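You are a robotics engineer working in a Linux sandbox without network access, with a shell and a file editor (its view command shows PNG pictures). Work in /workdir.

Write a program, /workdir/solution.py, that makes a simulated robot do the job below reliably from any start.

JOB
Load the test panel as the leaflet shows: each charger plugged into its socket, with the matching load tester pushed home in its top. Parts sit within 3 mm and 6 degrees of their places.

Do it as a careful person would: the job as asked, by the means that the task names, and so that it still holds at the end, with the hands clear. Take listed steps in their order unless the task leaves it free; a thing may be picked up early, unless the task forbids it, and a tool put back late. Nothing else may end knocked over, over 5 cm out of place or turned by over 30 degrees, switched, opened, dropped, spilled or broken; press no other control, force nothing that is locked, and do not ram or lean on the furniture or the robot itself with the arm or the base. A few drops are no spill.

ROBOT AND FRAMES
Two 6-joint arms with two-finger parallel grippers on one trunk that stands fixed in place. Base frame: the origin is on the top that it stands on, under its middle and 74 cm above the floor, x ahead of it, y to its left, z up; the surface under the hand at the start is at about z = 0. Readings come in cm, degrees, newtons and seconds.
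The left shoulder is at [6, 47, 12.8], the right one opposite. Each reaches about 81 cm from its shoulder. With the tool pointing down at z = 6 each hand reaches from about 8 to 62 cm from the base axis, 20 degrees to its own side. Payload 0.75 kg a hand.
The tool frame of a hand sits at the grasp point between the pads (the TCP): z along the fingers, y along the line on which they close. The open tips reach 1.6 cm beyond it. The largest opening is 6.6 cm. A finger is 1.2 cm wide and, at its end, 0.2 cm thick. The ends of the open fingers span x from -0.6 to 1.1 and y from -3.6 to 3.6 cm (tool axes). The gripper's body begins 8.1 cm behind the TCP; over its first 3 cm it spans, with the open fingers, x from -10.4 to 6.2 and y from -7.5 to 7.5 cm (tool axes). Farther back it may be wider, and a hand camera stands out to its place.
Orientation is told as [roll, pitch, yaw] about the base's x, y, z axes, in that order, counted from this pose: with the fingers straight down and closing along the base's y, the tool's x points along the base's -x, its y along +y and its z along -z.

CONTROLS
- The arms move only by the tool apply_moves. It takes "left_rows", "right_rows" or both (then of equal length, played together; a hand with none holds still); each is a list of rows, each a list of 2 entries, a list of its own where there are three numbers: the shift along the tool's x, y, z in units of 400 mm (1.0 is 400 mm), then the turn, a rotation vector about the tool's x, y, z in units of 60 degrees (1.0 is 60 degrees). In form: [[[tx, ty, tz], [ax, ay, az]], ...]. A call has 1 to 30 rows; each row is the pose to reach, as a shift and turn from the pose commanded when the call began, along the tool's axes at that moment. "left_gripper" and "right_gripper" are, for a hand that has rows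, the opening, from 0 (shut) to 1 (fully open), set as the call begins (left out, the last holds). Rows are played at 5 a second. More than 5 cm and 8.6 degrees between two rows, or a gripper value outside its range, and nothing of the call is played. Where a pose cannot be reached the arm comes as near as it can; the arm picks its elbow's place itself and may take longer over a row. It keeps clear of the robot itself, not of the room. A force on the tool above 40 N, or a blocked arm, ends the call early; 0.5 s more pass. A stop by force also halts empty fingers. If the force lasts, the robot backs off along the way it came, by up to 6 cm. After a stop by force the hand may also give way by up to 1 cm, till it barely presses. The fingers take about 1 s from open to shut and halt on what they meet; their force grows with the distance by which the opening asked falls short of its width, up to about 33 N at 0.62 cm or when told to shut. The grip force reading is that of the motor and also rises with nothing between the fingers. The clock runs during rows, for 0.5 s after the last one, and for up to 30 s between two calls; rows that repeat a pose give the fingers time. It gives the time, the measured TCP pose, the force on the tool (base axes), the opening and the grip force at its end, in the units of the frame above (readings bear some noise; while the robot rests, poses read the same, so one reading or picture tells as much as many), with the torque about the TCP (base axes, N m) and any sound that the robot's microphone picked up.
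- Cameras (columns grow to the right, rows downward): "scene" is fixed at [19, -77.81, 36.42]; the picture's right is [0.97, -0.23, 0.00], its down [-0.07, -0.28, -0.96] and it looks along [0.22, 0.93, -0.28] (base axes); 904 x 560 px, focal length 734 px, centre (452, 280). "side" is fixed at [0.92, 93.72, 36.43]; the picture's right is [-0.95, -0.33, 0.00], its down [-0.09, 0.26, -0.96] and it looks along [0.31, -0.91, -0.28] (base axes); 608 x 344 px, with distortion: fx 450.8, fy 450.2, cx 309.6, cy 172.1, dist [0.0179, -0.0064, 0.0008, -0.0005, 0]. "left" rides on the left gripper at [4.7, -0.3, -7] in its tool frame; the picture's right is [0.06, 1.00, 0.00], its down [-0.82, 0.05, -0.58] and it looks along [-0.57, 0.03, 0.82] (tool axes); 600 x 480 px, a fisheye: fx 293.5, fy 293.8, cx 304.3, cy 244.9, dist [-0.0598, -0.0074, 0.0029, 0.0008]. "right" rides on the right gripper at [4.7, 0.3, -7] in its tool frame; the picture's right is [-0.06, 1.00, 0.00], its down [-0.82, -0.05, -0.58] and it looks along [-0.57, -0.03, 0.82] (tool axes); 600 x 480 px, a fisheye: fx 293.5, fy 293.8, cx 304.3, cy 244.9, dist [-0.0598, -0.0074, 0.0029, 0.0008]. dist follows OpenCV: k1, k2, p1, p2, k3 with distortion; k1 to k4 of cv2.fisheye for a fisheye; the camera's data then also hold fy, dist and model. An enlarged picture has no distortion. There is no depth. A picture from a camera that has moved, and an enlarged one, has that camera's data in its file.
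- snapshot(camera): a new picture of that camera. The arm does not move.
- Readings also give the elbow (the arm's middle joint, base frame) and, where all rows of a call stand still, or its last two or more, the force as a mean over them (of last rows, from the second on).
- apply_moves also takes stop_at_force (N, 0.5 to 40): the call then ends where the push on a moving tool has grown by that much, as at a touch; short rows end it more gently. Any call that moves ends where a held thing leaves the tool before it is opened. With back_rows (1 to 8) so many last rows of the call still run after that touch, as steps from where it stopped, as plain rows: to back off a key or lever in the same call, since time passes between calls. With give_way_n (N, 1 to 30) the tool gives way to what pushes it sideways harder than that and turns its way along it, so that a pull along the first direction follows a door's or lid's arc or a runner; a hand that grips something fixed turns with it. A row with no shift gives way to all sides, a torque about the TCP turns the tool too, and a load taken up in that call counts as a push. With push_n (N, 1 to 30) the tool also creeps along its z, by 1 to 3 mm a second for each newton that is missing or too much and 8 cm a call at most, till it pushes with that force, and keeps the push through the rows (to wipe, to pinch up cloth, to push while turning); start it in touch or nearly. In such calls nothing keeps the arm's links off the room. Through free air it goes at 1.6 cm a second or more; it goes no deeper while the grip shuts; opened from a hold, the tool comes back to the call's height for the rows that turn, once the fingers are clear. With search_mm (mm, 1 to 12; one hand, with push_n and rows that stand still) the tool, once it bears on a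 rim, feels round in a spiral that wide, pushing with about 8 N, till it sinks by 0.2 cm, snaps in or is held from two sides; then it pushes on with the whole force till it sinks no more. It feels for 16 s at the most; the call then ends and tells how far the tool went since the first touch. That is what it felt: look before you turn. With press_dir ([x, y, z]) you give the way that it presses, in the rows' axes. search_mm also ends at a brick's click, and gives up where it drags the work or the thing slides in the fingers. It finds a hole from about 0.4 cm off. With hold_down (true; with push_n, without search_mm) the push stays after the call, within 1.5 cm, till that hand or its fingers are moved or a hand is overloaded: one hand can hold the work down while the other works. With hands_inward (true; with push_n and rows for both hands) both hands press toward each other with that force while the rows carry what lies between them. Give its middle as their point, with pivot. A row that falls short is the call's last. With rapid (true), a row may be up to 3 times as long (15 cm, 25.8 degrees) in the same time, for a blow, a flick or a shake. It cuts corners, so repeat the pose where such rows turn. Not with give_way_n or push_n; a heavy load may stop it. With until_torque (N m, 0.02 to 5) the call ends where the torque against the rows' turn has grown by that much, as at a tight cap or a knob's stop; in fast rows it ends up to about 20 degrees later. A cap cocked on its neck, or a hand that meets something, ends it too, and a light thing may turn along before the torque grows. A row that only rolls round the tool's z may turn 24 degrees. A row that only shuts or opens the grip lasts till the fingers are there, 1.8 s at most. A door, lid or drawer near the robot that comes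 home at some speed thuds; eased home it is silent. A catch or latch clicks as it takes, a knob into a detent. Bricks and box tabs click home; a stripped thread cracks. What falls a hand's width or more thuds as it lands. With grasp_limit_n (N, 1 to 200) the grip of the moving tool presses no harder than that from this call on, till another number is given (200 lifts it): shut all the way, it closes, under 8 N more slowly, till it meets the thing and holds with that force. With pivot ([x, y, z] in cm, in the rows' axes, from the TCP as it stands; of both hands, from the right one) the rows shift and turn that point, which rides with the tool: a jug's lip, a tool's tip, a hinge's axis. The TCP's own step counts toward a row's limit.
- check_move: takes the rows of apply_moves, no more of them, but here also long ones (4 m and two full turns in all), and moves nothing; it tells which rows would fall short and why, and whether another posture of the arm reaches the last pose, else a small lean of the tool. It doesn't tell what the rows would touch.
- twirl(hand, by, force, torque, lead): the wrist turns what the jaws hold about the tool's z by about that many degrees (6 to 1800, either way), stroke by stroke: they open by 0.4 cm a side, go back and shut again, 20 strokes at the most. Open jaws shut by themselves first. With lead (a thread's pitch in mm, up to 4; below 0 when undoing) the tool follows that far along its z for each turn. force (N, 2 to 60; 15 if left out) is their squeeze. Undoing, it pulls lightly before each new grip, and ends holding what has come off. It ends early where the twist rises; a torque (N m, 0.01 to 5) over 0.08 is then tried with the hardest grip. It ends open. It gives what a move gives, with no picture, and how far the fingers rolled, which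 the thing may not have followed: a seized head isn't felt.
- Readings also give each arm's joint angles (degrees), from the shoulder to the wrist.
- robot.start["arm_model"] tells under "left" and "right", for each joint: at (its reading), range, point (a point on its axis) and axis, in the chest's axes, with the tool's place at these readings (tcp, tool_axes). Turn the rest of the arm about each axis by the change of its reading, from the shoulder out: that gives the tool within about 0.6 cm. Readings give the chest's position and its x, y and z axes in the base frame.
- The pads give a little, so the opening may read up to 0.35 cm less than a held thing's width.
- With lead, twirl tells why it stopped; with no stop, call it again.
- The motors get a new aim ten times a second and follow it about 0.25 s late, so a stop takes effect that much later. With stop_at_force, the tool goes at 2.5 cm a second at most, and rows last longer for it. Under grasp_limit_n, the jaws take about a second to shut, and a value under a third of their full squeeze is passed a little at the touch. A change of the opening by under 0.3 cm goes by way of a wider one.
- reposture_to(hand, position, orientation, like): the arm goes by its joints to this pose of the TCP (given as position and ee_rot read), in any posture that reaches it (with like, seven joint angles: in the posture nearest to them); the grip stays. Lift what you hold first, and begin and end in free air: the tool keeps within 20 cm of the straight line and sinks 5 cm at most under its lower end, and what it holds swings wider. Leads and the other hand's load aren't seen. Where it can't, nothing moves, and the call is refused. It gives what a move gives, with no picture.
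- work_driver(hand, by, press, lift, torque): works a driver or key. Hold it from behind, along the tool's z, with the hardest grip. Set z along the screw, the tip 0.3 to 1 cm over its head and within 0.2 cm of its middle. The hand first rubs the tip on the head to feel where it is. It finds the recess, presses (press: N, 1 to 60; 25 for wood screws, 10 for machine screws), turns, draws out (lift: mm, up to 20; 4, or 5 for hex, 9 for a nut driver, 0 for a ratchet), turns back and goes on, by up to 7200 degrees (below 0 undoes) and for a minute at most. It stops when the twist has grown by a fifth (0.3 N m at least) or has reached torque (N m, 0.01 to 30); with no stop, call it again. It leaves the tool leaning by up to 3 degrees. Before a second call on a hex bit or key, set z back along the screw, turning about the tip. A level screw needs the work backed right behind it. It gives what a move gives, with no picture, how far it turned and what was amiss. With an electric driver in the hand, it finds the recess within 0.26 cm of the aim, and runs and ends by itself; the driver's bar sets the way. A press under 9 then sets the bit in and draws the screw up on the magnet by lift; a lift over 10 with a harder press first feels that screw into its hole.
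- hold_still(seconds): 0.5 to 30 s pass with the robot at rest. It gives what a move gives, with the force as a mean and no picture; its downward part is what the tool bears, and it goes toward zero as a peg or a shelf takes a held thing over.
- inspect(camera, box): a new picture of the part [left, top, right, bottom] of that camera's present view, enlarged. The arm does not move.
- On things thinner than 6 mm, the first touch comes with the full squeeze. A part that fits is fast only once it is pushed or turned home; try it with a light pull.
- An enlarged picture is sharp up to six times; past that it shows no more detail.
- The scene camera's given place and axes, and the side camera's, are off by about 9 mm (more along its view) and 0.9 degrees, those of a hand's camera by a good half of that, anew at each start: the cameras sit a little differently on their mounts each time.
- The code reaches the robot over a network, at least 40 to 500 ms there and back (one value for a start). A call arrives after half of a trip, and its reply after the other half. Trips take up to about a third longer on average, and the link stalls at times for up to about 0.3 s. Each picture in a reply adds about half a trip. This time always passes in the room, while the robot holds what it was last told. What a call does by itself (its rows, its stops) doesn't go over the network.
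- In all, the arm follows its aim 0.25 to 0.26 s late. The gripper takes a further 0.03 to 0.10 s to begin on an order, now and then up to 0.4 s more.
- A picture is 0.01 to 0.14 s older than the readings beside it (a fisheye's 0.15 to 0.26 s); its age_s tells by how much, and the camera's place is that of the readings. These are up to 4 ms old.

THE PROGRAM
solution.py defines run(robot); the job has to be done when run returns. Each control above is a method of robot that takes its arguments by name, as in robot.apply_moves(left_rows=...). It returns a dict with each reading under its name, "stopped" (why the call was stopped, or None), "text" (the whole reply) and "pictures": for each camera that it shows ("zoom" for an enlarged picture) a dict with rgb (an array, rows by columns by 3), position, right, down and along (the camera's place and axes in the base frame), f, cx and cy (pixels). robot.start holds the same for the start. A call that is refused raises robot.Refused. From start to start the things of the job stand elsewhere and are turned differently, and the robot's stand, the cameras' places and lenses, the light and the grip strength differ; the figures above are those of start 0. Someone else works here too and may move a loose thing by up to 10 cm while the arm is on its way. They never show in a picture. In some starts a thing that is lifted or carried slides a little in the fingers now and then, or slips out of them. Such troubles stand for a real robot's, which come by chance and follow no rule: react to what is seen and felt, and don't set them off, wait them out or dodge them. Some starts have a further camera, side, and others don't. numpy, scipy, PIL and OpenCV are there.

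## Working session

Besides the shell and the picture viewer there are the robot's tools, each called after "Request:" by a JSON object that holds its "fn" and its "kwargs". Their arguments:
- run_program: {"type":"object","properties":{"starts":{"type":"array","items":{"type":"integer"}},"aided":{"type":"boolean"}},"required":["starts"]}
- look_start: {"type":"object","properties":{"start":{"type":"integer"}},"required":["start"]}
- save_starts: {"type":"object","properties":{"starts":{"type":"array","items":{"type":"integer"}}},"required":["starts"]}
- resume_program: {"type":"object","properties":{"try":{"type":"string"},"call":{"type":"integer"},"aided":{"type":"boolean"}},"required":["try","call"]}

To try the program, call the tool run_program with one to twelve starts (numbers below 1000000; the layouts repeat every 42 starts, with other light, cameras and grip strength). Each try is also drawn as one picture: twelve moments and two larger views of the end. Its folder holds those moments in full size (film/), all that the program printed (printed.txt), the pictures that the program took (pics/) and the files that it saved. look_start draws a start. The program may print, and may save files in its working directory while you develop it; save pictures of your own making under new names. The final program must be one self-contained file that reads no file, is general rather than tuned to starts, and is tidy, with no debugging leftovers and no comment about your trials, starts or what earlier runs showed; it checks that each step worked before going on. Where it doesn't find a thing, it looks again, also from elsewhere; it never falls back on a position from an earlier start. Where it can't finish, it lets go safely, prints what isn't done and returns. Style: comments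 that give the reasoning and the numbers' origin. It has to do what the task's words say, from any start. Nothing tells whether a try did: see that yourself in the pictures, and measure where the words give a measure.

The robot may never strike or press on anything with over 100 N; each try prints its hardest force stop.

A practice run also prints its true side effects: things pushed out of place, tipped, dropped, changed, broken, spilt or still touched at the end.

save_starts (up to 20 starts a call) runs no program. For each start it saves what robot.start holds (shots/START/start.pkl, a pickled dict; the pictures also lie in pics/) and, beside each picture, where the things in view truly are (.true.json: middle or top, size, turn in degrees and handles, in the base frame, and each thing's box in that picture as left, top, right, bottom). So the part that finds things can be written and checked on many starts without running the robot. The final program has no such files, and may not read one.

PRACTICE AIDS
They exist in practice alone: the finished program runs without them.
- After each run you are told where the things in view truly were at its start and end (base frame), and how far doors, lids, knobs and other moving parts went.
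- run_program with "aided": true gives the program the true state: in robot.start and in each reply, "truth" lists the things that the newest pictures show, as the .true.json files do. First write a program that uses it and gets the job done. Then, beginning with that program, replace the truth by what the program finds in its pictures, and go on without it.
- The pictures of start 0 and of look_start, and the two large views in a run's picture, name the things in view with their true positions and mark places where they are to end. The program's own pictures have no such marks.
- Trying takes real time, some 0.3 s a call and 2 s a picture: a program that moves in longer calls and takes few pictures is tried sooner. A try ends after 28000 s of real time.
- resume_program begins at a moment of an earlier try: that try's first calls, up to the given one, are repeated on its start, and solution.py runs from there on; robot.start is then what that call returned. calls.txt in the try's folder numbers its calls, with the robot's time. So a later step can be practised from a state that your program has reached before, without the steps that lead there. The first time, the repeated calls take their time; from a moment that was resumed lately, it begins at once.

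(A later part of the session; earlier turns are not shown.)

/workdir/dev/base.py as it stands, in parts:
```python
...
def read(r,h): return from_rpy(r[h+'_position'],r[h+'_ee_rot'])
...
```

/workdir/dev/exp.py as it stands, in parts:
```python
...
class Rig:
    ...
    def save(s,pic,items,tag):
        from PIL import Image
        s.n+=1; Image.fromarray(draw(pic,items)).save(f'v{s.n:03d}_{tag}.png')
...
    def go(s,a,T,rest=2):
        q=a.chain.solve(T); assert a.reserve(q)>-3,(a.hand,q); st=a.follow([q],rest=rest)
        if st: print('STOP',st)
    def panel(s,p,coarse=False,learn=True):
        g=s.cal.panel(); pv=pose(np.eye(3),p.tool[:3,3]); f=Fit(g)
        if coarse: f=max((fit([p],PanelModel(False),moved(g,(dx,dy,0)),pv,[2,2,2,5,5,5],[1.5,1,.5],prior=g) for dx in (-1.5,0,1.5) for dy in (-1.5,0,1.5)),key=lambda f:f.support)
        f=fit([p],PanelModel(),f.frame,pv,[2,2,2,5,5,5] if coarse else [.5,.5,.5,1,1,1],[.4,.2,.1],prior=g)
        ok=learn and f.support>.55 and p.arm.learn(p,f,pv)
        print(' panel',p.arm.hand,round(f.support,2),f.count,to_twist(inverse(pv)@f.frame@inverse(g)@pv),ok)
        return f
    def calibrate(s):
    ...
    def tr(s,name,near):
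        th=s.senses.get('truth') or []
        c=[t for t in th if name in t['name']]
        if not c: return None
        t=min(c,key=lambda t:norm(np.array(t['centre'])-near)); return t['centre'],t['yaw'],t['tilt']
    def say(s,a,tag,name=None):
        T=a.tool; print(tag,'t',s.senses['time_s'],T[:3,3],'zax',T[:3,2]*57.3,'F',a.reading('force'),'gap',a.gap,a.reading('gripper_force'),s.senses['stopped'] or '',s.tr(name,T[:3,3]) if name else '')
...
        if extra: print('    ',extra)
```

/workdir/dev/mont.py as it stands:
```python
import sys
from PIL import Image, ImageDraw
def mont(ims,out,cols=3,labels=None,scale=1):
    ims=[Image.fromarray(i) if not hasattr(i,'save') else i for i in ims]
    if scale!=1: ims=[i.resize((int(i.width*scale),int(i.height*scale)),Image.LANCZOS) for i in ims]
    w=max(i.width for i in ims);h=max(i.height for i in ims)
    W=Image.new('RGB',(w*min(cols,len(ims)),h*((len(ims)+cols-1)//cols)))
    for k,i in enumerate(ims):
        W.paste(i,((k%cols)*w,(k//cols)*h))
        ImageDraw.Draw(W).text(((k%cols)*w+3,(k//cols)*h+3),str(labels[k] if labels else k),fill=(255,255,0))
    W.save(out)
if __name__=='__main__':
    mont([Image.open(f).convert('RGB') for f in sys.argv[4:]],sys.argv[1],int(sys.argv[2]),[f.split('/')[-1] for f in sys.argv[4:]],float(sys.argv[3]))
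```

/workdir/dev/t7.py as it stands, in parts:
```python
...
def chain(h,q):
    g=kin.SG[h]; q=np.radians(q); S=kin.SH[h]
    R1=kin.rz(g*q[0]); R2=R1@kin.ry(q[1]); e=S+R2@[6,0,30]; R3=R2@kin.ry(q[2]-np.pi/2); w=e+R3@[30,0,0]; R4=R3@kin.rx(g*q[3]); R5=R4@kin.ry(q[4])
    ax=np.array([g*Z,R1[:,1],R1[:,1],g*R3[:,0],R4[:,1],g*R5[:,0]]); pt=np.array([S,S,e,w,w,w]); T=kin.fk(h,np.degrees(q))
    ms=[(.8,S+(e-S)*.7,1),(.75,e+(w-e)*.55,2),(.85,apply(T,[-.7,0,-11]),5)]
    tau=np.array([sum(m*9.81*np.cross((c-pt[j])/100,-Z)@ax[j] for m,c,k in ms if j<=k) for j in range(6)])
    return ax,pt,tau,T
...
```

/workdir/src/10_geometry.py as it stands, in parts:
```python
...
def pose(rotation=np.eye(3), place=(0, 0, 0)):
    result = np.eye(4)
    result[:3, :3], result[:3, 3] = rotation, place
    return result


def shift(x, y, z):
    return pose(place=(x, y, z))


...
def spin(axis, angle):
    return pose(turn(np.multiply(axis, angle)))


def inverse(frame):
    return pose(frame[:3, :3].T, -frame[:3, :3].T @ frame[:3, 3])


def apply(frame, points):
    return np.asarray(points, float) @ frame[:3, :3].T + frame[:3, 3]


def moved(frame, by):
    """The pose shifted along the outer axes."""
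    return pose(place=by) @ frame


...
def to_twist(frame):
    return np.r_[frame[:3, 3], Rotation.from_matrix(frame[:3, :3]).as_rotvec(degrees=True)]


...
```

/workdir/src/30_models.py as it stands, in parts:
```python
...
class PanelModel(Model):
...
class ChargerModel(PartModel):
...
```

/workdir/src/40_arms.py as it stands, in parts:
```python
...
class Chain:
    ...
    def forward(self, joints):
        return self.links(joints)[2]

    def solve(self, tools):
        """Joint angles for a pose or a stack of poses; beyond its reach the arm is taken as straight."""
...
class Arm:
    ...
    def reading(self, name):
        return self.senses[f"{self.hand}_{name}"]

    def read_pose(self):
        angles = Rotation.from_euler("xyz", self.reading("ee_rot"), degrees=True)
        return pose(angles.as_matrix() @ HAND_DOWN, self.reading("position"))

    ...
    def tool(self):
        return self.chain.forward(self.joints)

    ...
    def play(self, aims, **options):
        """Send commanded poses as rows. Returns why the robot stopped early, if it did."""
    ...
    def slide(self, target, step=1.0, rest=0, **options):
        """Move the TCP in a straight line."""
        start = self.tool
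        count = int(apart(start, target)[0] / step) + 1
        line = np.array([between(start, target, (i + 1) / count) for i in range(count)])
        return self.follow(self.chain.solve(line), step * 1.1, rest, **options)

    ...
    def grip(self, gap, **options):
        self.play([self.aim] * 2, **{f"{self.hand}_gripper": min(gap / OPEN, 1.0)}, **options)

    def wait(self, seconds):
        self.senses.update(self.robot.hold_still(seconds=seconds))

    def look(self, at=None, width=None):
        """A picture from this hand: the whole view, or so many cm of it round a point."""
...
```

```bash
cd /workdir; cat dev/load.py dev/exp.py solution.py
```

```text
import os
os.environ["OPENBLAS_NUM_THREADS"]="1"; os.environ["OMP_NUM_THREADS"]="1"
import glob,pickle,sys,time,json
sys.path.insert(0,'/workdir/dev')
for _f in sorted(glob.glob('/workdir/src/*.py')): exec(compile(open(_f).read(),_f,'exec'))
from mont import mont
np.set_printoptions(precision=2,suppress=True,linewidth=170)
def readpose(r,h): return pose(Rotation.from_euler('xyz',r[h+'_ee_rot'],degrees=True).as_matrix()@np.diag([-1.,1,-1]),r[h+'_position'])
def draw(pic,items,gamma=.7,crop=None,scale=1):
    im=(255*(pic.rgb/255)**gamma).astype(np.uint8)
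    if scale!=1: im=cv2.resize(im,None,fx=scale,fy=scale,interpolation=cv2.INTER_CUBIC)
    allp=[]
    for k,(m,T) in enumerate(items):
        rows=m.edges(apply(inverse(T),pic.eye)); P=apply(T,rows[:,:3]); ok=pic.shows(P); uv=(pic.project(P)+.5)*scale-.5
        if k==0: allp=uv
        for (u,v),o in zip(uv,ok):
            if 0<=u<im.shape[1]-1 and 0<=v<im.shape[0]-1: im[int(round(v)),int(round(u))]=(255,0,255) if o else (0,120,255)
    if crop:
        c=(allp.min(0)+allp.max(0))/2; im=cv2.getRectSubPix(im,(crop,crop),(float(round(c[0])+.5),float(round(c[1])+.5)))
    return im
def truth(s):
    th={}
    for f in glob.glob(f'/workdir/shots/{s%42}/pics/*.true.json'):
        for t in json.load(open(f))['things']: th[(t['name'],tuple(t['centre']))]=t
    return list(th.values())
cv2.setNumThreads(1)
# helpers for the aided experiments
class Rig:
    def __init__(s,robot):
        s.robot=robot; s.cal=Calibration(); s.senses=dict(robot.start); s.n=0; s.log=[]
        s.L,s.R=[Arm(robot,h,s.cal,s.senses) for h in HANDS]
        s.th=robot.start['truth']; c=np.mean([t['centre'] for t in s.th if 'tester' in t['name']],0); s.cal.values[24:26]=c[:2]-[4,-26.5]
        s.cal.covariance[24,24]=s.cal.covariance[25,25]=.1
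    def save(s,pic,items,tag):
        from PIL import Image
        s.n+=1; Image.fromarray(draw(pic,items)).save(f'v{s.n:03d}_{tag}.png')
        s.log.append((tag,dict(pic.__dict__,arm=pic.arm.hand,blockers=[(b.points,b.planes) for b in pic.blockers],rgb=pic.rgb.astype(np.uint8)),[T for m,T in items]))
    def go(s,a,T,rest=2):
        q=a.chain.solve(T); assert a.reserve(q)>-3,(a.hand,q); st=a.follow([q],rest=rest)
        if st: print('STOP',st)
    def panel(s,p,coarse=False,learn=True):
        g=s.cal.panel(); pv=pose(np.eye(3),p.tool[:3,3]); f=Fit(g)
        if coarse: f=max((fit([p],PanelModel(False),moved(g,(dx,dy,0)),pv,[2,2,2,5,5,5],[1.5,1,.5],prior=g) for dx in (-1.5,0,1.5) for dy in (-1.5,0,1.5)),key=lambda f:f.support)
        f=fit([p],PanelModel(),f.frame,pv,[2,2,2,5,5,5] if coarse else [.5,.5,.5,1,1,1],[.4,.2,.1],prior=g)
        ok=learn and f.support>.55 and p.arm.learn(p,f,pv)
        print(' panel',p.arm.hand,round(f.support,2),f.count,to_twist(inverse(pv)@f.frame@inverse(g)@pv),ok)
        return f
    def calibrate(s):
        c=s.cal.panel()[:3,3]
        for a,sg in ((s.L,1),(s.R,-1)):
            a.find_mount(a.picture(s.robot.start['pictures'][a.hand])); s.go(a,pose(HAND_DOWN,(25,sg*42,27)))
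        for a,sg in ((s.L,1),(s.R,-1)):
            for az,el,roll in ((0,60,0),(50,50,-60),(-30,55,60),(20,75,120),(70,45,0)):
                best=None
                for d in (26,32,38):
                    v=turn(Z*sg*(az+90))@turn(-el*Y)@X; cam=pose(axes_from(-v,-Z)@turn(Z*(180+roll*sg))@turn(-20*X),c+d*v); T=cam@inverse(a.eye)
                    if a.reserve(a.chain.solve(T))>0 and apply(T,HAND_POINTS)[:,2].min()>14: best=T;break
                if best is None: print('none',az,el,roll); continue
                s.go(a,best,3); s.panel(a.look(),True)
            s.go(a,pose(HAND_DOWN,(25,sg*42,27)))
        print(s.cal.values[:24].reshape(2,12),s.cal.values[24:])
    def tr(s,name,near):
        th=s.senses.get('truth') or []
        c=[t for t in th if name in t['name']]
        if not c: return None
        t=min(c,key=lambda t:norm(np.array(t['centre'])-near)); return t['centre'],t['yaw'],t['tilt']
    def say(s,a,tag,name=None):
        T=a.tool; print(tag,'t',s.senses['time_s'],T[:3,3],'zax',T[:3,2]*57.3,'F',a.reading('force'),'gap',a.gap,a.reading('gripper_force'),s.senses['stopped'] or '',s.tr(name,T[:3,3]) if name else '')
        extra=[l for l in s.senses['text'].split('\n') if not l.startswith(("stops so far",'left_','right_','chest','time_s','left joints','right joints'))]
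        if extra: print('    ',extra)
exec(open('/workdir/dev/load.py').read()); exec(open('/workdir/dev/exp.py').read())
def run(robot):
    g=Rig(robot); g.calibrate(); L,R=g.L,g.R
    try:
        t=[t for t in g.th if 'charger' in t['name'] and t['tilt']<5][0]; m=ChargerModel(t['name'].split()[0])
        O=shift(*t['centre'])@spin(Z,(t['yaw']+90+90)%180-90)@shift(0,0,.95); G=pose(HAND_DOWN,(0.3,0,1.6))
        g.go(L,O@G@shift(0,0,-7)); print(L.settle(O@G@shift(0,0,-7)))
        p=L.look(O[:3,3],12); f=fit([p],m,O,O,[1,1,.5,2,2,5],[.8,.5,.3,.15,.1]); g.save(p,[(m,f.frame)],'pre'); print('pre',f.support,to_twist(inverse(O)@f.frame)); O=f.frame
        for d in (3,0):
            L.slide(O@G@shift(0,0,-d)); print(to_twist(inverse(O@G@shift(0,0,-d))@L.tool)); print(L.settle(O@G@shift(0,0,-d)),L.senses['time_s'])
        L.grip(0); g.say(L,'grip','charger'); L.wait(.5); g.say(L,'grip','charger'); H=inverse(L.tool)@O
        L.slide(moved(L.tool,(0,0,9))); g.say(L,'lift','charger')
        S=g.cal.panel()@shift(*SOCKETS[3])@shift(0,0,2.5)
        def servo(a,m,H,S,up,tag):
            T=moved(S,(0,0,up))@inverse(H); a.slide(T,rest=1); 
            for i in range(6):
                e=to_twist(inverse(T)@a.tool); print('   e',e)
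                if norm(e[:3])<.04: break
                a.slide(T,rest=1)
            a.wait(.5)
            for p in (a.look(),a.look((a.tool@H)[:3,3]-[0,0,2],12)):
                f=fit([p],m,p.tool@H,p.tool,[.5,.1,.5,2,5,2],[.5,.3,.15,.1]); p.blockers.append(m.body.at(f.frame)); pf=g.panel(p,learn=False); p.blockers.pop(); g.save(p,[(m,f.frame),(PanelModel(),pf.frame)],tag)
                rel=inverse(pf.frame)@f.frame; print(tag,round(f.support,2),'H',to_twist(inverse(H)@inverse(p.tool)@f.frame),'tip',apply(rel,m.tip),to_twist(rel)[3:],'centre',apply(g.cal.panel()@rel,-m.stem/2*Z),g.tr('charger',S[:3,3]))
            return inverse(p.tool)@f.frame
        g.go(L,moved(S,(0,0,7))@inverse(H)); H=servo(L,m,H,S,5,'high'); H=servo(L,m,H,S,2.4,'low')
        T=S@inverse(H)
        for up in (1.9,1.5,1.1,.7,.3,0,-.3,-.6):
            L.play([moved(L.aim,(0,0,-.4))]*3); g.say(L,'down','charger')
        for n in (10,20,30):
            L.play([L.aim]*5,push_n=n); g.say(L,f'push{n}','charger')
        for i in range(3):
            L.play([moved(L.aim,(0,0,.4))]*3); g.say(L,'pull','charger')
        L.play([L.aim]*5,push_n=25); g.say(L,f'push','charger')
        L.grip(6.6); g.say(L,'open','charger'); L.slide(moved(L.tool,(0,0,8)),rest=3); p=L.look(S[:3,3],8); f=fit([p],m,S,S,[.3,.3,.5,2,2,3],[.4,.2,.1]); g.save(p,[(m,f.frame)],'seated'); print(f.support,to_twist(inverse(S)@f.frame))
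        g.go(L,pose(HAND_DOWN,(25,42,27)))
        col={'white':'yellow','black':'red','green':'blue'}[m.colour]; t=min([t for t in g.th if col+' load' in t['name']],key=lambda t:t['centre'][0]); mt=TesterModel(col)
        O=shift(*t['centre'])@shift(0,0,.6); G=pose(HAND_DOWN,(0.3,0,1.6)); R.grip(4)
        g.go(R,O@G@shift(0,0,-5)); R.settle(O@G@shift(0,0,-5))
        p=R.look(O[:3,3],10); f=fit([p],mt,O,O,[1,1,.5,2,2,5],[.8,.5,.3,.15,.1]); g.save(p,[(mt,f.frame)],'tpre'); print('pre',f.support,to_twist(inverse(O)@f.frame)); O=f.frame
        R.slide(O@G); R.settle(O@G); R.grip(0); R.wait(.5); g.say(R,'grip','tester'); H=inverse(R.tool)@O
        R.slide(moved(R.tool,(0,0,14))); g.say(R,'lift','tester')
        g.go(R,pose(HAND_DOWN@turn(Z*-30),(24,-6,20))); c=(R.tool@H)[:3,3]
        for v in ((0,1,-.3),(-.6,1,.3)):
            cam=pose(axes_from(-np.array(v),-Z),c+22*unit(np.array(v)))@spin(X,-15); T=cam@inverse(L.eye)
            if L.reserve(L.chain.solve(T))<0: T=cam@spin(X,15)@spin(Z,180)@spin(X,-15)@inverse(L.eye)
            if apply(T,HAND_POINTS)[:,2].min()<10.5: print('low'); continue
            g.go(L,T,3); p=L.look(c-[0,0,.6],8); p.blockers+=finger_solids(R.tool,R.gap); f=fit([p],mt,R.tool@H,R.tool,[1,1,1,3,3,3],[.8,.5,.3,.15,.1]); g.save(p,[(mt,f.frame)],'side')
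        g.go(L,pose(HAND_DOWN,(25,42,27)))
    finally: pickle.dump(g.log,open('log.pkl','wb'))
```

```bash
cd /workdir; cat runs/009_start7/printed.txt | cut -c1-220; cut -c1-150 runs/009_start7/calls.txt | sed -n '1,5p;40,75p'; ls runs/009_start7
```

```text
 panel left 0.81 476 [-0.25  0.33  0.22 -2.28  3.63 -2.88] True
 panel left 0.82 475 [-0.07 -0.43 -0.1   2.09 -2.67  1.77] True
 panel left 0.82 454 [ 0.07  0.03 -0.   -0.29  0.45 -0.11] True
 panel left 0.82 448 [-0.01  0.05 -0.06 -0.04  0.19 -0.13] True
 panel left 0.83 480 [-0.05  0.03 -0.04  0.05 -0.18 -0.06] True
 panel right 0.83 480 [-0.02 -0.6   0.16  0.74  2.32 -0.34] True
 panel right 0.84 480 [ 0.02 -0.12  0.04 -0.25 -0.51 -0.3 ] True
 panel right 0.83 451 [ 0.04  0.11 -0.04 -0.35  1.02  0.69] True
 panel right 0.83 458 [ 0.    0.04  0.04 -0.03  0.35  0.01] True
 panel right 0.84 480 [-0.04 -0.08  0.02  0.25 -0.16 -0.05] True
[[ 1.58  0.51 -0.25 -4.75 -1.17  4.87 -0.   -0.25 -0.5   0.33  0.08  0.07]
 [ 0.52  0.59 -0.27 -1.79 -1.24 -0.67 -0.08 -0.12  0.17  0.   -0.23  0.19]] [23.36  6.13 -0.02  0.15]
True
pre 0.7628103385128263 [ 0.57  0.25 -0.19 -0.17  0.28  0.17]
[-0.08 -0.14 -0.38  0.58 -0.85  0.17]
True 87.4
[-0.11  0.06 -0.15 -0.01  0.29 -0.11]
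True 95.6
grip t 97.3 [24.14 40.01  6.42] zax [ -0.64   0.11 -57.3 ] F [0.4, -1.2, 0.4] gap 4.31 33.1  ([23.4, 39.8, 4.2], -90.0, 0)
grip t 98.8 [24.15 40.01  6.44] zax [ -0.55   0.01 -57.3 ] F [0.2, -0.4, -0.1] gap 4.31 32.8  ([23.4, 39.8, 4.2], -90.0, 0)
lift t 101.7 [24.04 40.16 15.15] zax [ -0.89   0.27 -57.29] F [0.8, -0.8, -3.2] gap 4.31 32.8  ([23.3, 39.9, 12.9], -90.0, 0)
   e [-0.02 -0.36 -0.62  0.81 -0.44  0.  ]
   e [-0.   -0.01 -0.08  0.06  0.02 -0.03]
   e [-0.03  0.01  0.02 -0.15  0.1  -0.02]
 panel left 0.83 210 [ 0.05  0.02 -0.04  0.23 -0.11  0.02] False
high 0.52 H [-0.01  0.06  0.06  0.01 -0.53 -0.32] tip [-4.54  8.08  3.05] [-0.03 -0.32 -0.24] centre [18.78 14.2  11.48] ([18.4, 14.1, 11.7], -90.0, 0)
 panel left 0.84 104 [ 0.04  0.02 -0.01  0.23 -0.12 -0.03] False
high 0.56 H [ 0.02  0.07  0.06 -0.01  0.36 -0.26] tip [-4.59  8.1   3.02] [-0.03  0.6  -0.12] centre [18.79 14.22 11.44] ([18.4, 14.1, 11.7], -90.0, 0)
   e [-0.04  0.05 -0.08  0.06  0.39  0.02]
   e [-0.03  0.05  0.04 -0.07 -0.12  0.06]
   e [-0.01  0.07  0.08 -0.07 -0.12  0.07]
   e [-0.    0.06  0.1  -0.18 -0.03  0.07]
   e [ 0.08  0.03  0.11 -0.09  0.18 -0.04]
   e [-0.02  0.11  0.12 -0.28  0.16 -0.24]
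 panel left 0.83 205 [ 0.04  0.04 -0.08  0.04 -0.22  0.08] False
low 0.41 H [-0.1   0.01 -0.    0.63  4.26  0.27] tip [-5.02  8.06  0.47] [0.79 4.53 0.45] centre [18.6  14.13  8.89] ([18.4, 14.0, 9.0], -90.0, 1)
 panel left 0.84 97 [ 0.06  0.06 -0.03 -0.01 -0.03 -0.02] False
low 0.58 H [ 0.    0.   -0.   -0.06 -0.6   0.19] tip [-4.54  7.97  0.42] [ 0.16 -0.53  0.47] centre [18.77 14.07  8.85] ([18.4, 14.0, 9.0], -90.0, 1)
down t 127.0 [19.02 13.94 11.13] zax [  0.2    0.03 -57.3 ] F [0.2, 1.4, 0.3] gap 4.31 33.0  ([18.4, 13.8, 8.9], -90.0, 1)
down t 128.6 [19.05 13.84 10.89] zax [  0.28  -0.08 -57.3 ] F [0.4, 0.4, 1.1] gap 4.31 33.0  ([18.5, 13.7, 8.7], -90.0, 1)
down t 130.2 [19.07 13.77 10.62] zax [  0.36  -0.2  -57.3 ] F [0.1, 0.2, 10.1] gap 4.31 32.6  ([18.5, 13.6, 8.4], -90.0, 1)
down t 131.7 [19.07 13.78 10.61] zax [  0.43  -0.5  -57.3 ] F [-1.4, 3.6, 19.0] gap 4.31 32.6  ([18.5, 13.6, 8.4], -90.0, 1)
down t 133.3 [19.06 13.76 10.6 ] zax [  0.6   -0.82 -57.29] F [-2.0, 5.7, 25.1] gap 4.31 32.8  ([18.5, 13.6, 8.4], -90.0, 1)
down t 134.8 [19.07 13.77 10.58] zax [  0.66  -1.22 -57.28] F [-1.5, 7.6, 29.8] gap 4.31 32.8  ([18.5, 13.6, 8.4], -90.0, 1)
down t 136.3 [19.17 13.56 10.55] zax [  1.    -1.95 -57.26] F [-2.2, 6.2, 34.8] gap 4.29 32.6  ([18.6, 13.4, 8.4], -90.0, 1)
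down t 137.7 [19.27 13.53 10.49] zax [  1.16  -2.46 -57.24] F [-0.5, 1.4, 3.9] gap 4.3 33.3 stopped in row 3 (left hand): the force on the tool passed its limit at 41 N (the readings are from after the stop); the command
     ['stops so far: 1, the hardest at 41 N', 'stopped in row 3 (left hand): the force on the tool passed its limit at 41 N (the readings are from after the stop); the commanded pose is now the measured one']
push10 t 139.7 [19.3  13.39 10.46] zax [  1.48  -3.29 -57.19] F [-0.8, 3.3, 14.6] gap 4.3 32.4  ([18.7, 13.1, 8.4], -90.0, 1)
     ['stops so far: 1, the hardest at 41 N']
push20 t 141.6 [19.35 13.21 10.46] zax [  1.64  -3.8  -57.15] F [-1.1, 5.5, 25.1] gap 4.3 33.2  ([18.8, 13.0, 8.4], -90.0, 1)
     ['stops so far: 1, the hardest at 41 N']
push30 t 143.5 [19.36 13.18 10.42] zax [  1.9   -4.13 -57.12] F [-1.9, 8.3, 31.8] gap 4.31 33.0  ([18.8, 12.9, 8.4], -90.0, 1)
     ['stops so far: 1, the hardest at 41 N']
pull t 145.1 [19.36 13.18 10.43] zax [  1.9   -4.23 -57.11] F [0.0, 2.5, 20.7] gap 4.31 32.1  ([18.8, 12.9, 8.4], -90.0, 1)
     ['stops so far: 1, the hardest at 41 N']
pull t 146.6 [19.36 13.18 10.44] zax [  1.91  -4.13 -57.12] F [0.8, -0.7, 9.4] gap 4.31 33.5  ([18.8, 12.9, 8.4], -90.0, 1)
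     ['stops so far: 1, the hardest at 41 N']
pull t 148.1 [19.28 13.3  10.44] zax [  1.74  -3.72 -57.15] F [-0.2, -0.1, 5.8] gap 4.31 32.8  ([18.7, 13.1, 8.5], -90.0, 1)
     ['stops so far: 1, the hardest at 41 N']
push t 150.0 [19.34 13.1  10.4 ] zax [  1.99  -4.34 -57.1 ] F [-0.7, 7.5, 30.1] gap 4.31 33.4  ([18.7, 12.8, 8.4], -90.0, 1)
     ['stops so far: 1, the hardest at 41 N']
open t 151.8 [19.16 13.15  9.07] zax [  1.41  -3.14 -57.2 ] F [-0.2, 0.2, 1.4] gap 6.61 0.1  ([20.3, 13.5, 6.4], -97.0, 90)
     ['stops so far: 1, the hardest at 41 N']
0.13956625269180425 [-0.24 -0.09  0.67 -0.35  1.02 -1.43]
pre 0.8391840018712893 [ 0.52  0.05 -0.03  0.11 -0.42  0.39]
grip t 178.5 [ 24.23 -25.83   5.86] zax [  0.52   0.37 -57.3 ] F [0.1, 0.0, 8.7] gap 2.09 33.0  ([23.4, -25.9, 3.8], -90.0, 0)
     ['stops so far: 1, the hardest at 41 N']
lift t 182.4 [ 24.09 -26.09  18.82] zax [ -0.56  -1.13 -57.29] F [-0.2, -0.5, -1.4] gap 2.09 32.9  ([23.2, -26.1, 16.7], -90.0, 2)
     ['stops so far: 1, the hardest at 41 N']
low
low
Traceback (most recent call last):
  File "solution.py", line 49, in run
    finally: pickle.dump(g.log,open('log.pkl','wb'))
             ~~~~~~~~~~~^^^^^^^^^^^^^^^^^^^^^^^^^^^^
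_pickle.PicklingError: Can't pickle <class '<run_path>.Solid'>: import of module '<run_path>' failed
1 2.9 s apply_moves
2 7.0 s apply_moves
3 11.2 s apply_moves
4 11.6 s snapshot
5 16.8 s apply_moves
40 98.8 s hold_still
41 101.7 s apply_moves
42 105.0 s apply_moves
43 106.8 s apply_moves
44 108.1 s apply_moves
45 109.4 s apply_moves
46 110.8 s hold_still
47 111.2 s snapshot
48 111.9 s inspect
49 114.3 s apply_moves
50 115.6 s apply_moves
51 116.9 s apply_moves
52 118.2 s apply_moves
53 119.6 s apply_moves
54 120.9 s apply_moves
55 122.3 s apply_moves
56 123.7 s hold_still
57 124.1 s snapshot
58 124.8 s inspect
59 127.0 s apply_moves
60 128.6 s apply_moves
61 130.2 s apply_moves
62 131.7 s apply_moves
63 133.3 s apply_moves
64 134.8 s apply_moves
65 136.3 s apply_moves
66 137.7 s apply_moves
67 139.7 s apply_moves
68 141.6 s apply_moves
69 143.5 s apply_moves
70 145.1 s apply_moves
71 146.6 s apply_moves
72 148.1 s apply_moves
73 150.0 s apply_moves
74 151.8 s apply_moves
75 155.1 s apply_moves
calls.txt
film
film.png
log.pkl
pics
printed.txt
solution.py
v001_pre.png
v002_high.png
v003_high.png
v004_low.png
v005_low.png
v006_seated.png
v007_tpre.png
```

View /workdir/start0/pics/000_scene.png

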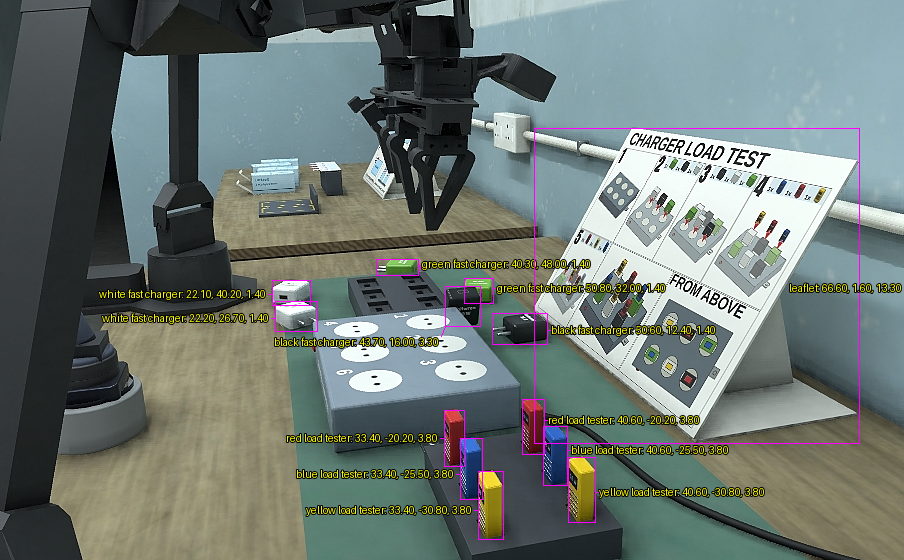

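```bash
cd /workdir; df -h . | tail -1; nproc; free -g | head -2; ls runs/009_start7/pics | head -8; cat runs/009_start7/pics/*zoom.json | head -30 | cut -c1-300
cat > dev/harness.py <<'E'
# records every call so that a try can be replayed offline or resumed
import pickle,zlib,os,json,glob
class Tape:
    def __init__(s,robot=None,source=None,upto=0,out='tape.pkl'):
        s.robot=robot; s.n=0; s.old=[]; s.upto=upto
        if source:
            with open(glob.glob(f'/workdir/runs/{source}*')[0]+'/tape.pkl','rb') as f:
                while True:
                    try: s.old.append(pickle.load(f))
                    except Exception: break
        s.f=open(out,'wb') if out else None
        s.start=s.old[0][2] if source else robot.start
        s.Refused=robot.Refused if robot else type('Refused',(Exception,),{})
        s.put(('start',{},s.start))
    def put(s,e):
        if s.f: pickle.dump(e,s.f); s.f.flush()
    def __getattr__(s,name):
        def call(**kw):
            s.n+=1
            if s.old and (s.n<=s.upto or s.robot is None):
                if s.n>=len(s.old): raise SystemExit('end of tape')
                e=s.old[s.n]
                if e[0]!=name: raise SystemExit(f'tape diverged at {s.n}: {e[0]} vs {name}')
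            else:
                try: e=(name,kw,getattr(s.robot,name)(**kw))
                except s.Refused as x: e=(name,kw,str(x))
            s.put(e)
            if isinstance(e[2],str): raise s.Refused(e[2])
            return e[2]
        return call
def read_tape(name): return Tape(None,name,out=None).old
E
cat > solution.py <<'E'
exec(open('/workdir/dev/load.py').read()); exec(open('/workdir/dev/exp.py').read())
from harness import Tape
def run(robot):
    robot=Tape(robot); g=Rig(robot); L,R=g.L,g.R; out=[]
    def rec(tag): out.append((tag,g.senses['time_s'],L.chain.solve(L.aim),L.chain.solve(L.read_pose()),L.reading('joint angles'),L.reading('force'),L.reading('moment')))
    g.go(R,pose(HAND_DOWN,(25,-42,27)))
    for P in ((24,20,14),(40,5,16)):
        g.go(L,pose(HAND_DOWN,P)); q0=L.chain.solve(L.aim); rec('at')
        for k in list(range(1,7))+list(range(5,-7,-1))+list(range(-5,1)):
            L.play([L.chain.forward(q0+k*.3)]*3); rec('step')
        for w in (1,2,5): L.wait(w); rec('wait')
        for w in (1,10): L.play([L.aim]*w); rec('rest')
    pickle.dump(out,open('out.pkl','wb'))
E
```

```text
/dev/vda        252G  2.1G   80G   3% /
2
               total        used        free      shared  buff/cache   available
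Mem:               3           0           3           0           0           3
000_left.json
000_left.png
000_right.json
000_right.png
000_scene.json
000_scene.png
000_side.json
000_side.png
{"position": [18.42, 39.25, 21.01], "right": [-0.0242, 0.9979, -0.061], "down": [0.8416, 0.0533, 0.5375], "along": [0.5395, -0.0384, -0.8411], "f": 662.5, "cx": 309.3, "cy": 572.6, "age_s": 0.177}{"position": [14.16, 14.4, 21.52], "right": [-0.0275, 0.9996, -0.0093], "down": [0.8644, 0.0284, 0.502],
```

Request:
{"fn": "run_program", "kwargs": {"starts": [7,8], "aided": true}}

```text
start 7: the program ran to its end; ended at 113 s after 61 calls; force stops 0; side effects: none; picture: runs/010_start7/film.png
truly, at the start (base frame, cm): white fast charger middle [35.5, 50.8, 1.4], turned 88.0 degrees; yellow load tester middle [30.6, -25.8, 3.8], turned -90.0 degrees; black fast charger middle [5.8, 15.2, 1.4], turned -128.0 degrees; red load tester middle [30.6, -15.2, 3.8], turned -90.0 degrees; green fast charger middle [4.6, 29.3, 1.4], turned -39.0 degrees; blue load tester middle [30.6, -20.5, 3.8], turned -90.0 degrees; green fast charger middle [37.6, 22.6, 1.4], turned 161.0 degrees; blue load tester middle [23.4, -20.5, 3.8], turned -90.0 degrees; white fast charger middle [23.4, 39.7, 4.2], turned -90.0 degrees; yellow load tester middle [23.4, -25.8, 3.8], turned -90.0 degrees; black fast charger middle [48.1, 33.9, 1.4], turned 77.0 degrees; red load tester middle [23.4, -15.2, 3.8], turned -90.0 degrees; leaflet middle [53.2, 1.9, 13.3], turned -89.0 degrees
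truly, at the end (base frame, cm): white fast charger middle [35.5, 50.8, 1.4], turned 88.0 degrees; yellow load tester middle [30.6, -25.8, 3.8], turned -90.0 degrees; black fast charger middle [5.8, 15.2, 1.4], turned -128.0 degrees; red load tester middle [30.6, -15.2, 3.8], turned -90.0 degrees; green fast charger middle [4.6, 29.3, 1.4], turned -39.0 degrees; blue load tester middle [30.6, -20.5, 3.8], turned -90.0 degrees; green fast charger middle [37.6, 22.6, 1.4], turned 161.0 degrees; blue load tester middle [23.4, -20.5, 3.8], turned -90.0 degrees; white fast charger middle [23.4, 39.7, 4.2], turned -90.0 degrees; yellow load tester middle [23.4, -25.8, 3.8], turned -90.0 degrees; black fast charger middle [48.1, 33.9, 1.4], turned 77.0 degrees; red load tester middle [23.4, -15.2, 3.8], turned -90.0 degrees; leaflet middle [53.2, 1.9, 13.3], turned -89.0 degrees

start 8: the program ran to its end; ended at 105 s after 61 calls; force stops 0; side effects: none; picture: runs/010_start8/film.png
truly, at the start (base frame, cm): white fast charger middle [13.8, 14.7, 1.4], turned 158.0 degrees; yellow load tester middle [40.6, -30.8, 3.8], turned -90.0 degrees; black fast charger middle [12.8, 31.7, 1.4], turned 65.0 degrees; red load tester middle [40.6, -20.2, 3.8], turned -90.0 degrees; green fast charger middle [51.3, -0.7, 1.4], turned -21.0 degrees; blue load tester middle [40.6, -25.5, 3.8], turned -90.0 degrees; green fast charger middle [50.2, 27.3, 1.4], turned 76.0 degrees; blue load tester middle [33.4, -25.5, 3.8], turned -90.0 degrees; white fast charger middle [50.4, 11.9, 1.4], turned 61.0 degrees; yellow load tester middle [33.4, -30.8, 3.8], turned -90.0 degrees; black fast charger middle [21.3, 20.3, 1.4], turned -130.0 degrees; red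 load tester middle [33.4, -20.2, 3.8], turned -90.0 degrees; leaflet middle [66.8, 0.3, 13.3], turned -90.0 degrees
truly, at the end (base frame, cm): white fast charger middle [13.8, 14.7, 1.4], turned 158.0 degrees; yellow load tester middle [40.6, -30.8, 3.8], turned -90.0 degrees; black fast charger middle [12.8, 31.7, 1.4], turned 65.0 degrees; red load tester middle [40.6, -20.2, 3.8], turned -90.0 degrees; green fast charger middle [51.3, -0.7, 1.4], turned -21.0 degrees; blue load tester middle [40.6, -25.5, 3.8], turned -90.0 degrees; green fast charger middle [50.2, 27.3, 1.4], turned 76.0 degrees; blue load tester middle [33.4, -25.5, 3.8], turned -90.0 degrees; white fast charger middle [50.4, 11.9, 1.4], turned 61.0 degrees; yellow load tester middle [33.4, -30.8, 3.8], turned -90.0 degrees; black fast charger middle [21.3, 20.3, 1.4], turned -130.0 degrees; red load tester middle [33.4, -20.2, 3.8], turned -90.0 degrees; leaflet middle [66.8, 0.3, 13.3], turned -90.0 degrees
```

```bash
cd /workdir; python3 -c "
exec(open('dev/load.py').read())
for s in (7,8):
  out=pickle.load(open(f'runs/010_start{s}/out.pkl','rb'))
  for t,tm,c,m,j,F,M in (out[:30] if s==7 else out[30:]):
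    print(t,tm,'q',m,'lag',c-m,F)
"
```

```text
at 6.5 q [ 56.6   -2.52 111.24  -0.08  72.31  56.72] lag [-0.29 -1.55  0.66  0.08 -0.15 -0.41] [2.5, -1.9, 0.4]
step 7.9 q [ 56.8   -2.69 111.67   0.28  72.27  56.8 ] lag [-0.19 -1.07  0.54  0.02  0.19 -0.19] [1.6, -2.8, -0.3]
step 9.4 q [ 57.11  -2.69 112.04   0.26  72.48  57.11] lag [-0.2  -0.77  0.46  0.34  0.28 -0.2 ] [3.0, -1.6, -0.1]
step 11.0 q [ 57.19  -2.74 112.23   0.72  72.96  57.23] lag [ 0.03 -0.43  0.57  0.18  0.1  -0.02] [0.2, -0.4, -0.9]
step 12.5 q [ 57.63  -2.74 112.77   0.72  73.01  57.56] lag [-0.12 -0.12  0.33  0.48  0.35 -0.05] [1.2, -1.1, 2.1]
step 14.1 q [ 57.74  -2.78 113.21   1.25  73.15  57.78] lag [0.08 0.22 0.19 0.25 0.51 0.04] [1.4, -1.0, 0.7]
step 15.6 q [ 58.08  -2.68 113.47   1.71  73.63  57.94] lag [0.04 0.42 0.24 0.09 0.33 0.17] [-0.6, 0.5, 1.5]
step 17.1 q [ 57.91  -2.69 113.49   1.27  73.71  57.91] lag [-0.1   0.12 -0.09  0.23 -0.05 -0.1 ] [0.2, 0.7, -0.7]
step 18.8 q [ 57.77  -2.72 113.52   1.12  73.16  57.83] lag [-0.26 -0.14 -0.42  0.08  0.2  -0.32] [0.0, 0.1, -1.0]
step 20.3 q [ 57.19  -2.69 113.31   1.06  73.21  57.38] lag [ 0.03 -0.48 -0.51 -0.16 -0.15 -0.17] [-0.9, 2.0, -2.1]
step 21.8 q [ 56.99  -2.76 113.11   0.42  72.88  56.81] lag [-0.08 -0.71 -0.61  0.18 -0.12  0.1 ] [0.6, 0.5, -1.3]
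step 23.4 q [ 56.85  -2.86 112.84   0.26  72.57  56.74] lag [-0.23 -0.91 -0.64  0.04 -0.11 -0.12] [-1.2, -0.8, -1.3]
step 24.9 q [ 56.32  -3.17 112.5    0.12  72.3   56.37] lag [-0.01 -0.9  -0.6  -0.12 -0.14 -0.06] [0.6, 0.4, -2.4]
step 26.4 q [ 56.25  -3.41 112.17  -0.53  71.99  56.31] lag [-0.23 -0.95 -0.56  0.23 -0.13 -0.3 ] [0.9, -0.3, -1.2]
step 27.9 q [ 55.88  -3.69 111.86  -0.61  71.8   56.07] lag [-0.16 -0.97 -0.56  0.01 -0.24 -0.36] [-0.4, -0.1, -1.4]
step 29.4 q [ 55.45  -3.95 111.5   -0.71  71.49  55.26] lag [-0.03 -1.02 -0.49 -0.19 -0.23  0.15] [-0.1, -0.3, -1.4]
step 31.0 q [ 55.34  -4.18 111.16  -1.15  71.27  55.07] lag [-0.22 -1.09 -0.45 -0.05 -0.31  0.04] [-0.2, -1.3, -1.2]
step 32.5 q [ 54.92  -4.64 110.91  -1.17  70.98  54.84] lag [-0.11 -0.92 -0.51 -0.33 -0.32 -0.03] [0.6, -0.9, -2.1]
step 33.9 q [ 54.91  -4.92 110.66  -1.83  70.68  54.81] lag [-0.4  -0.95 -0.56  0.03 -0.31 -0.29] [0.5, 0.9, -2.3]
step 35.5 q [ 55.03  -4.93 110.56  -1.78  70.71  54.9 ] lag [-0.22 -0.63 -0.16  0.28 -0.05 -0.09] [0.6, -1.2, -0.5]
step 36.9 q [ 55.1   -4.97 110.62  -1.4   70.7   54.86] lag [ 0.02 -0.29  0.08  0.2   0.26  0.26] [1.1, -0.5, 0.3]
step 38.5 q [ 55.31  -4.98 110.66  -1.02  70.98  55.46] lag [ 0.11  0.02  0.35  0.12  0.28 -0.04] [1.4, -0.7, 0.7]
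step 40.1 q [ 55.72  -4.97 110.85  -0.95  71.2   55.76] lag [-0.01  0.31  0.46  0.35  0.36 -0.05] [0.0, 0.0, 1.5]
step 41.6 q [ 55.84  -4.84 111.26  -0.5   71.43  55.87] lag [0.17 0.47 0.34 0.2  0.43 0.14] [0.3, -0.2, 0.7]
step 43.1 q [ 56.34  -4.54 111.47  -0.49  71.79  56.38] lag [-0.03  0.47  0.43  0.49  0.37 -0.07] [0.7, -0.6, 0.9]
wait 45.0 q [ 56.33  -4.52 111.54  -0.46  71.84  56.26] lag [-0.01  0.45  0.36  0.46  0.32  0.05] [-0.3, 0.0, 1.9]
wait 47.9 q [ 56.37  -4.42 111.57  -0.49  71.93  56.32] lag [-0.06  0.36  0.33  0.49  0.23 -0.01] [-1.2, -0.4, 0.8]
wait 53.8 q [ 56.39  -4.38 111.75  -0.47  71.86  56.33] lag [-0.08  0.32  0.16  0.47  0.3  -0.02] [0.9, 0.0, 0.2]
rest 54.9 q [ 56.44  -4.33 111.71  -0.52  71.93  56.4 ] lag [-0.13  0.27  0.19  0.52  0.23 -0.08] [0.2, 0.3, 0.0]
rest 57.8 q [ 56.45  -4.34 111.78  -0.52  71.87  56.4 ] lag [-0.13  0.28  0.12  0.52  0.29 -0.09] [0.0, 0.6, 0.5]
at 57.0 q [51.14 41.95 39.06  0.08 99.69 51.35] lag [-0.11  0.56 -0.17  0.04 -0.18 -0.35] [-4.1, 5.5, -2.9]
step 58.4 q [ 51.15  42.35  38.86   0.43 100.03  51.32] lag [ 0.18  0.46  0.33 -0.01 -0.21 -0.02] [-2.4, 2.4, -1.1]
step 59.9 q [ 51.56  42.56  39.46   0.82 100.02  51.67] lag [ 0.07  0.55  0.03 -0.1   0.09 -0.07] [-2.2, 2.0, -0.9]
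step 61.3 q [51.78 42.65 40.28  1.15 99.99 51.92] lag [ 0.14  0.76 -0.49 -0.13  0.43 -0.02] [-3.0, 4.5, -1.1]
step 62.7 q [ 52.04  42.95  40.58   1.34 100.3   52.07] lag [ 0.19  0.76 -0.49 -0.02  0.42  0.13] [-0.4, -0.4, 0.3]
step 64.1 q [ 52.35  43.23  40.83   1.74 100.57  52.3 ] lag [ 0.18  0.78 -0.44 -0.13  0.45  0.2 ] [-0.2, 1.6, 0.4]
step 65.6 q [ 52.76  43.8   40.95   1.67 101.16  52.74] lag [ 0.07  0.51 -0.26  0.24  0.15  0.05] [-3.1, 4.6, -1.8]
step 66.9 q [ 52.73  43.87  40.23   1.67 101.31  52.65] lag [-0.21  0.14  0.16 -0.05 -0.29 -0.15] [-3.4, 5.3, -1.4]
step 68.3 q [ 52.34  43.82  40.21   1.58 100.98  52.26] lag [-0.11 -0.11 -0.12 -0.26 -0.26 -0.06] [-3.2, 4.6, -1.4]
step 69.7 q [ 51.97  43.7   40.38   1.42 100.45  51.98] lag [-0.04 -0.29 -0.59 -0.4  -0.04 -0.08] [-1.7, 3.5, -1.3]
step 71.1 q [ 51.66  43.82  39.58   0.95 100.41  51.63] lag [-0.03 -0.71 -0.09 -0.23 -0.29 -0.04] [-0.1, 0.2, -0.1]
step 72.6 q [51.47 43.69 39.4   0.5  99.99 51.5 ] lag [-0.14 -0.88 -0.21 -0.08 -0.17 -0.2 ] [0.9, -1.6, -1.2]
step 73.9 q [51.22 43.63 39.46  0.16 99.6  51.31] lag [-0.19 -1.12 -0.57 -0.04 -0.08 -0.31] [-0.9, -0.1, -0.7]
step 75.3 q [50.75 43.67 38.63 -0.27 99.28 50.81] lag [-0.03 -1.46 -0.05  0.08 -0.07 -0.11] [4.0, -5.5, 1.5]
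step 76.8 q [50.44 43.56 38.47 -0.24 99.2  50.59] lag [-0.01 -1.65 -0.18 -0.25 -0.29 -0.2 ] [-0.4, 1.0, -1.2]
step 78.2 q [50.24 43.43 38.   -0.67 99.05 50.34] lag [-0.11 -1.82 -0.01 -0.11 -0.44 -0.24] [-0.5, 0.8, -1.0]
step 79.5 q [49.92 43.   37.76 -1.07 98.48 50.05] lag [-0.09 -1.69 -0.07 -0.01 -0.17 -0.26] [2.6, -2.6, -0.6]
step 81.0 q [49.67 42.46 37.62 -1.38 98.11 49.84] lag [-0.14 -1.46 -0.23 -0.   -0.1  -0.34] [3.3, -4.6, 1.3]
step 82.4 q [49.22 42.   37.79 -1.51 97.5  49.46] lag [ 0.01 -1.29 -0.7  -0.17  0.22 -0.27] [4.0, -4.1, 1.1]
step 83.8 q [49.34 42.02 37.71 -1.26 98.03 49.42] lag [ 0.19 -1.01 -0.32 -0.13 -0.01  0.07] [0.3, 0.5, 0.7]
step 85.2 q [49.7  42.15 37.34 -1.24 98.7  49.78] lag [ 0.13 -0.84  0.35  0.15 -0.38  0.01] [1.0, -1.9, 0.2]
step 86.6 q [49.88 42.18 37.6  -0.57 98.71 50.08] lag [ 0.25 -0.58  0.39 -0.21 -0.09  0.02] [3.1, -3.8, 0.9]
step 87.9 q [50.13 42.19 37.99 -0.29 99.07 50.28] lag [ 0.3  -0.28  0.3  -0.2  -0.15  0.12] [-2.8, 3.4, -1.2]
step 89.3 q [50.53 42.23 38.5  -0.16 99.15 50.71] lag [ 0.2  -0.02  0.09 -0.03  0.07 -0.01] [0.1, -0.4, 0.6]
step 90.8 q [50.83 42.1  39.23  0.3  99.42 50.98] lag [ 0.19  0.41 -0.34 -0.18  0.1   0.02] [-3.7, 5.7, -1.8]
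wait 92.5 q [50.85 42.2  39.    0.3  99.54 51.  ] lag [ 0.17  0.31 -0.12 -0.18 -0.03 -0.  ] [-4.3, 4.8, -1.7]
wait 95.3 q [50.87 42.3  38.8   0.3  99.65 51.02] lag [ 0.15  0.21  0.09 -0.18 -0.13 -0.02] [-2.7, 3.9, -1.3]
wait 101.1 q [50.98 42.27 38.95  0.07 99.48 50.99] lag [ 0.05  0.24 -0.06  0.04  0.04  0.  ] [0.2, -0.6, 1.3]
rest 102.0 q [50.99 42.51 38.6   0.09 99.73 51.  ] lag [ 0.04  0.    0.29  0.03 -0.22 -0.01] [0.4, -0.7, 0.3]
rest 104.8 q [51.01 42.42 38.85  0.09 99.57 51.02] lag [ 0.02  0.08  0.04  0.03 -0.05 -0.02] [1.0, 0.5, 1.1]
```

```bash
cd /workdir; cat >> dev/exp.py <<'E'
    def pick_top(s,a,m,O,opening=6.6,G=pose(HAND_DOWN,(0.3,0,1.6))):
        a.grip(opening); s.go(a,O@G@shift(0,0,-7))
        p=a.look(O[:3,3],12); f=fit([p],m,O,O,[1,1,.5,2,2,5],[.8,.5,.3,.15,.1]); s.save(p,[(m,f.frame)],'pre'); O=f.frame
        for d in (3,1.2,0): a.slide(O@G@shift(0,0,-d),rest=1)
        a.grip(0); a.wait(.5); return inverse(a.tool)@O
E
cat > solution.py <<'E'
exec(open('/workdir/dev/load.py').read()); exec(open('/workdir/dev/exp.py').read())
from harness import Tape
def run(robot):
    robot=Tape(robot); g=Rig(robot); g.calibrate(); L,R=g.L,g.R
    t=[t for t in g.th if 'charger' in t['name'] and t['tilt']<5][0]; m=ChargerModel(t['name'].split()[0])
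    H=g.pick_top(L,m,shift(*t['centre'])@spin(Z,(t['yaw']+90+90)%180-90)@shift(0,0,.95))
    L.slide(moved(L.tool,(0,0,9)))
    for k,off in ((3,0),(0,0),(4,.15),(1,-.25),(4,0)):
        S=g.cal.panel()@shift(*SOCKETS[k])@shift(0,0,2.5); a=L
        g.go(L,moved(S,(0,0,8))@inverse(H)); a.slide(moved(S,(0,0,5))@inverse(H),rest=2)
        p=a.look((a.tool@H)[:3,3]-[0,0,2],12)
        f=fit([p],m,p.tool@H,p.tool,[.5,.1,.5,2,5,2],[.5,.3,.15,.1]); p.blockers.append(m.body.at(f.frame)); pf=g.panel(p,learn=False); p.blockers.pop(); g.save(p,[(m,f.frame),(PanelModel(),pf.frame)],'in')
        print('call',robot.n,'H',to_twist(inverse(H)@inverse(p.tool)@f.frame)); H=inverse(p.tool)@f.frame; S=pf.frame@shift(*SOCKETS[k])@shift(off,off,2.5)
        for up in (3.6,2.7,2.1):
            a.slide(moved(S,(0,0,up))@inverse(H),step=.5); print('  e',apply(inverse(S)@a.tool@H,m.tip)+[0,0,2.5],to_twist(inverse(S)@a.tool@H)[3:],g.tr('charger',S[:3,3]))
        a.play([a.aim]*3,push_n=20,search_mm=4); g.say(a,'search','charger'); print('  e',to_twist(inverse(S)@a.tool@H))
        a.play([a.aim]*3,push_n=30); g.say(a,'push','charger'); print('  e',to_twist(inverse(S)@a.tool@H))
        if (k,off)==(4,0): break
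        for i in range(6):
            a.play([moved(a.aim,(0,0,.8))]*2); g.say(a,'pull','charger')
    L.grip(6.6); g.say(L,'open','charger'); L.slide(moved(L.tool,(0,0,8)),rest=3); g.go(L,pose(HAND_DOWN,(25,42,27)))
    print('call',robot.n)
E
```

```text
(no output)
```

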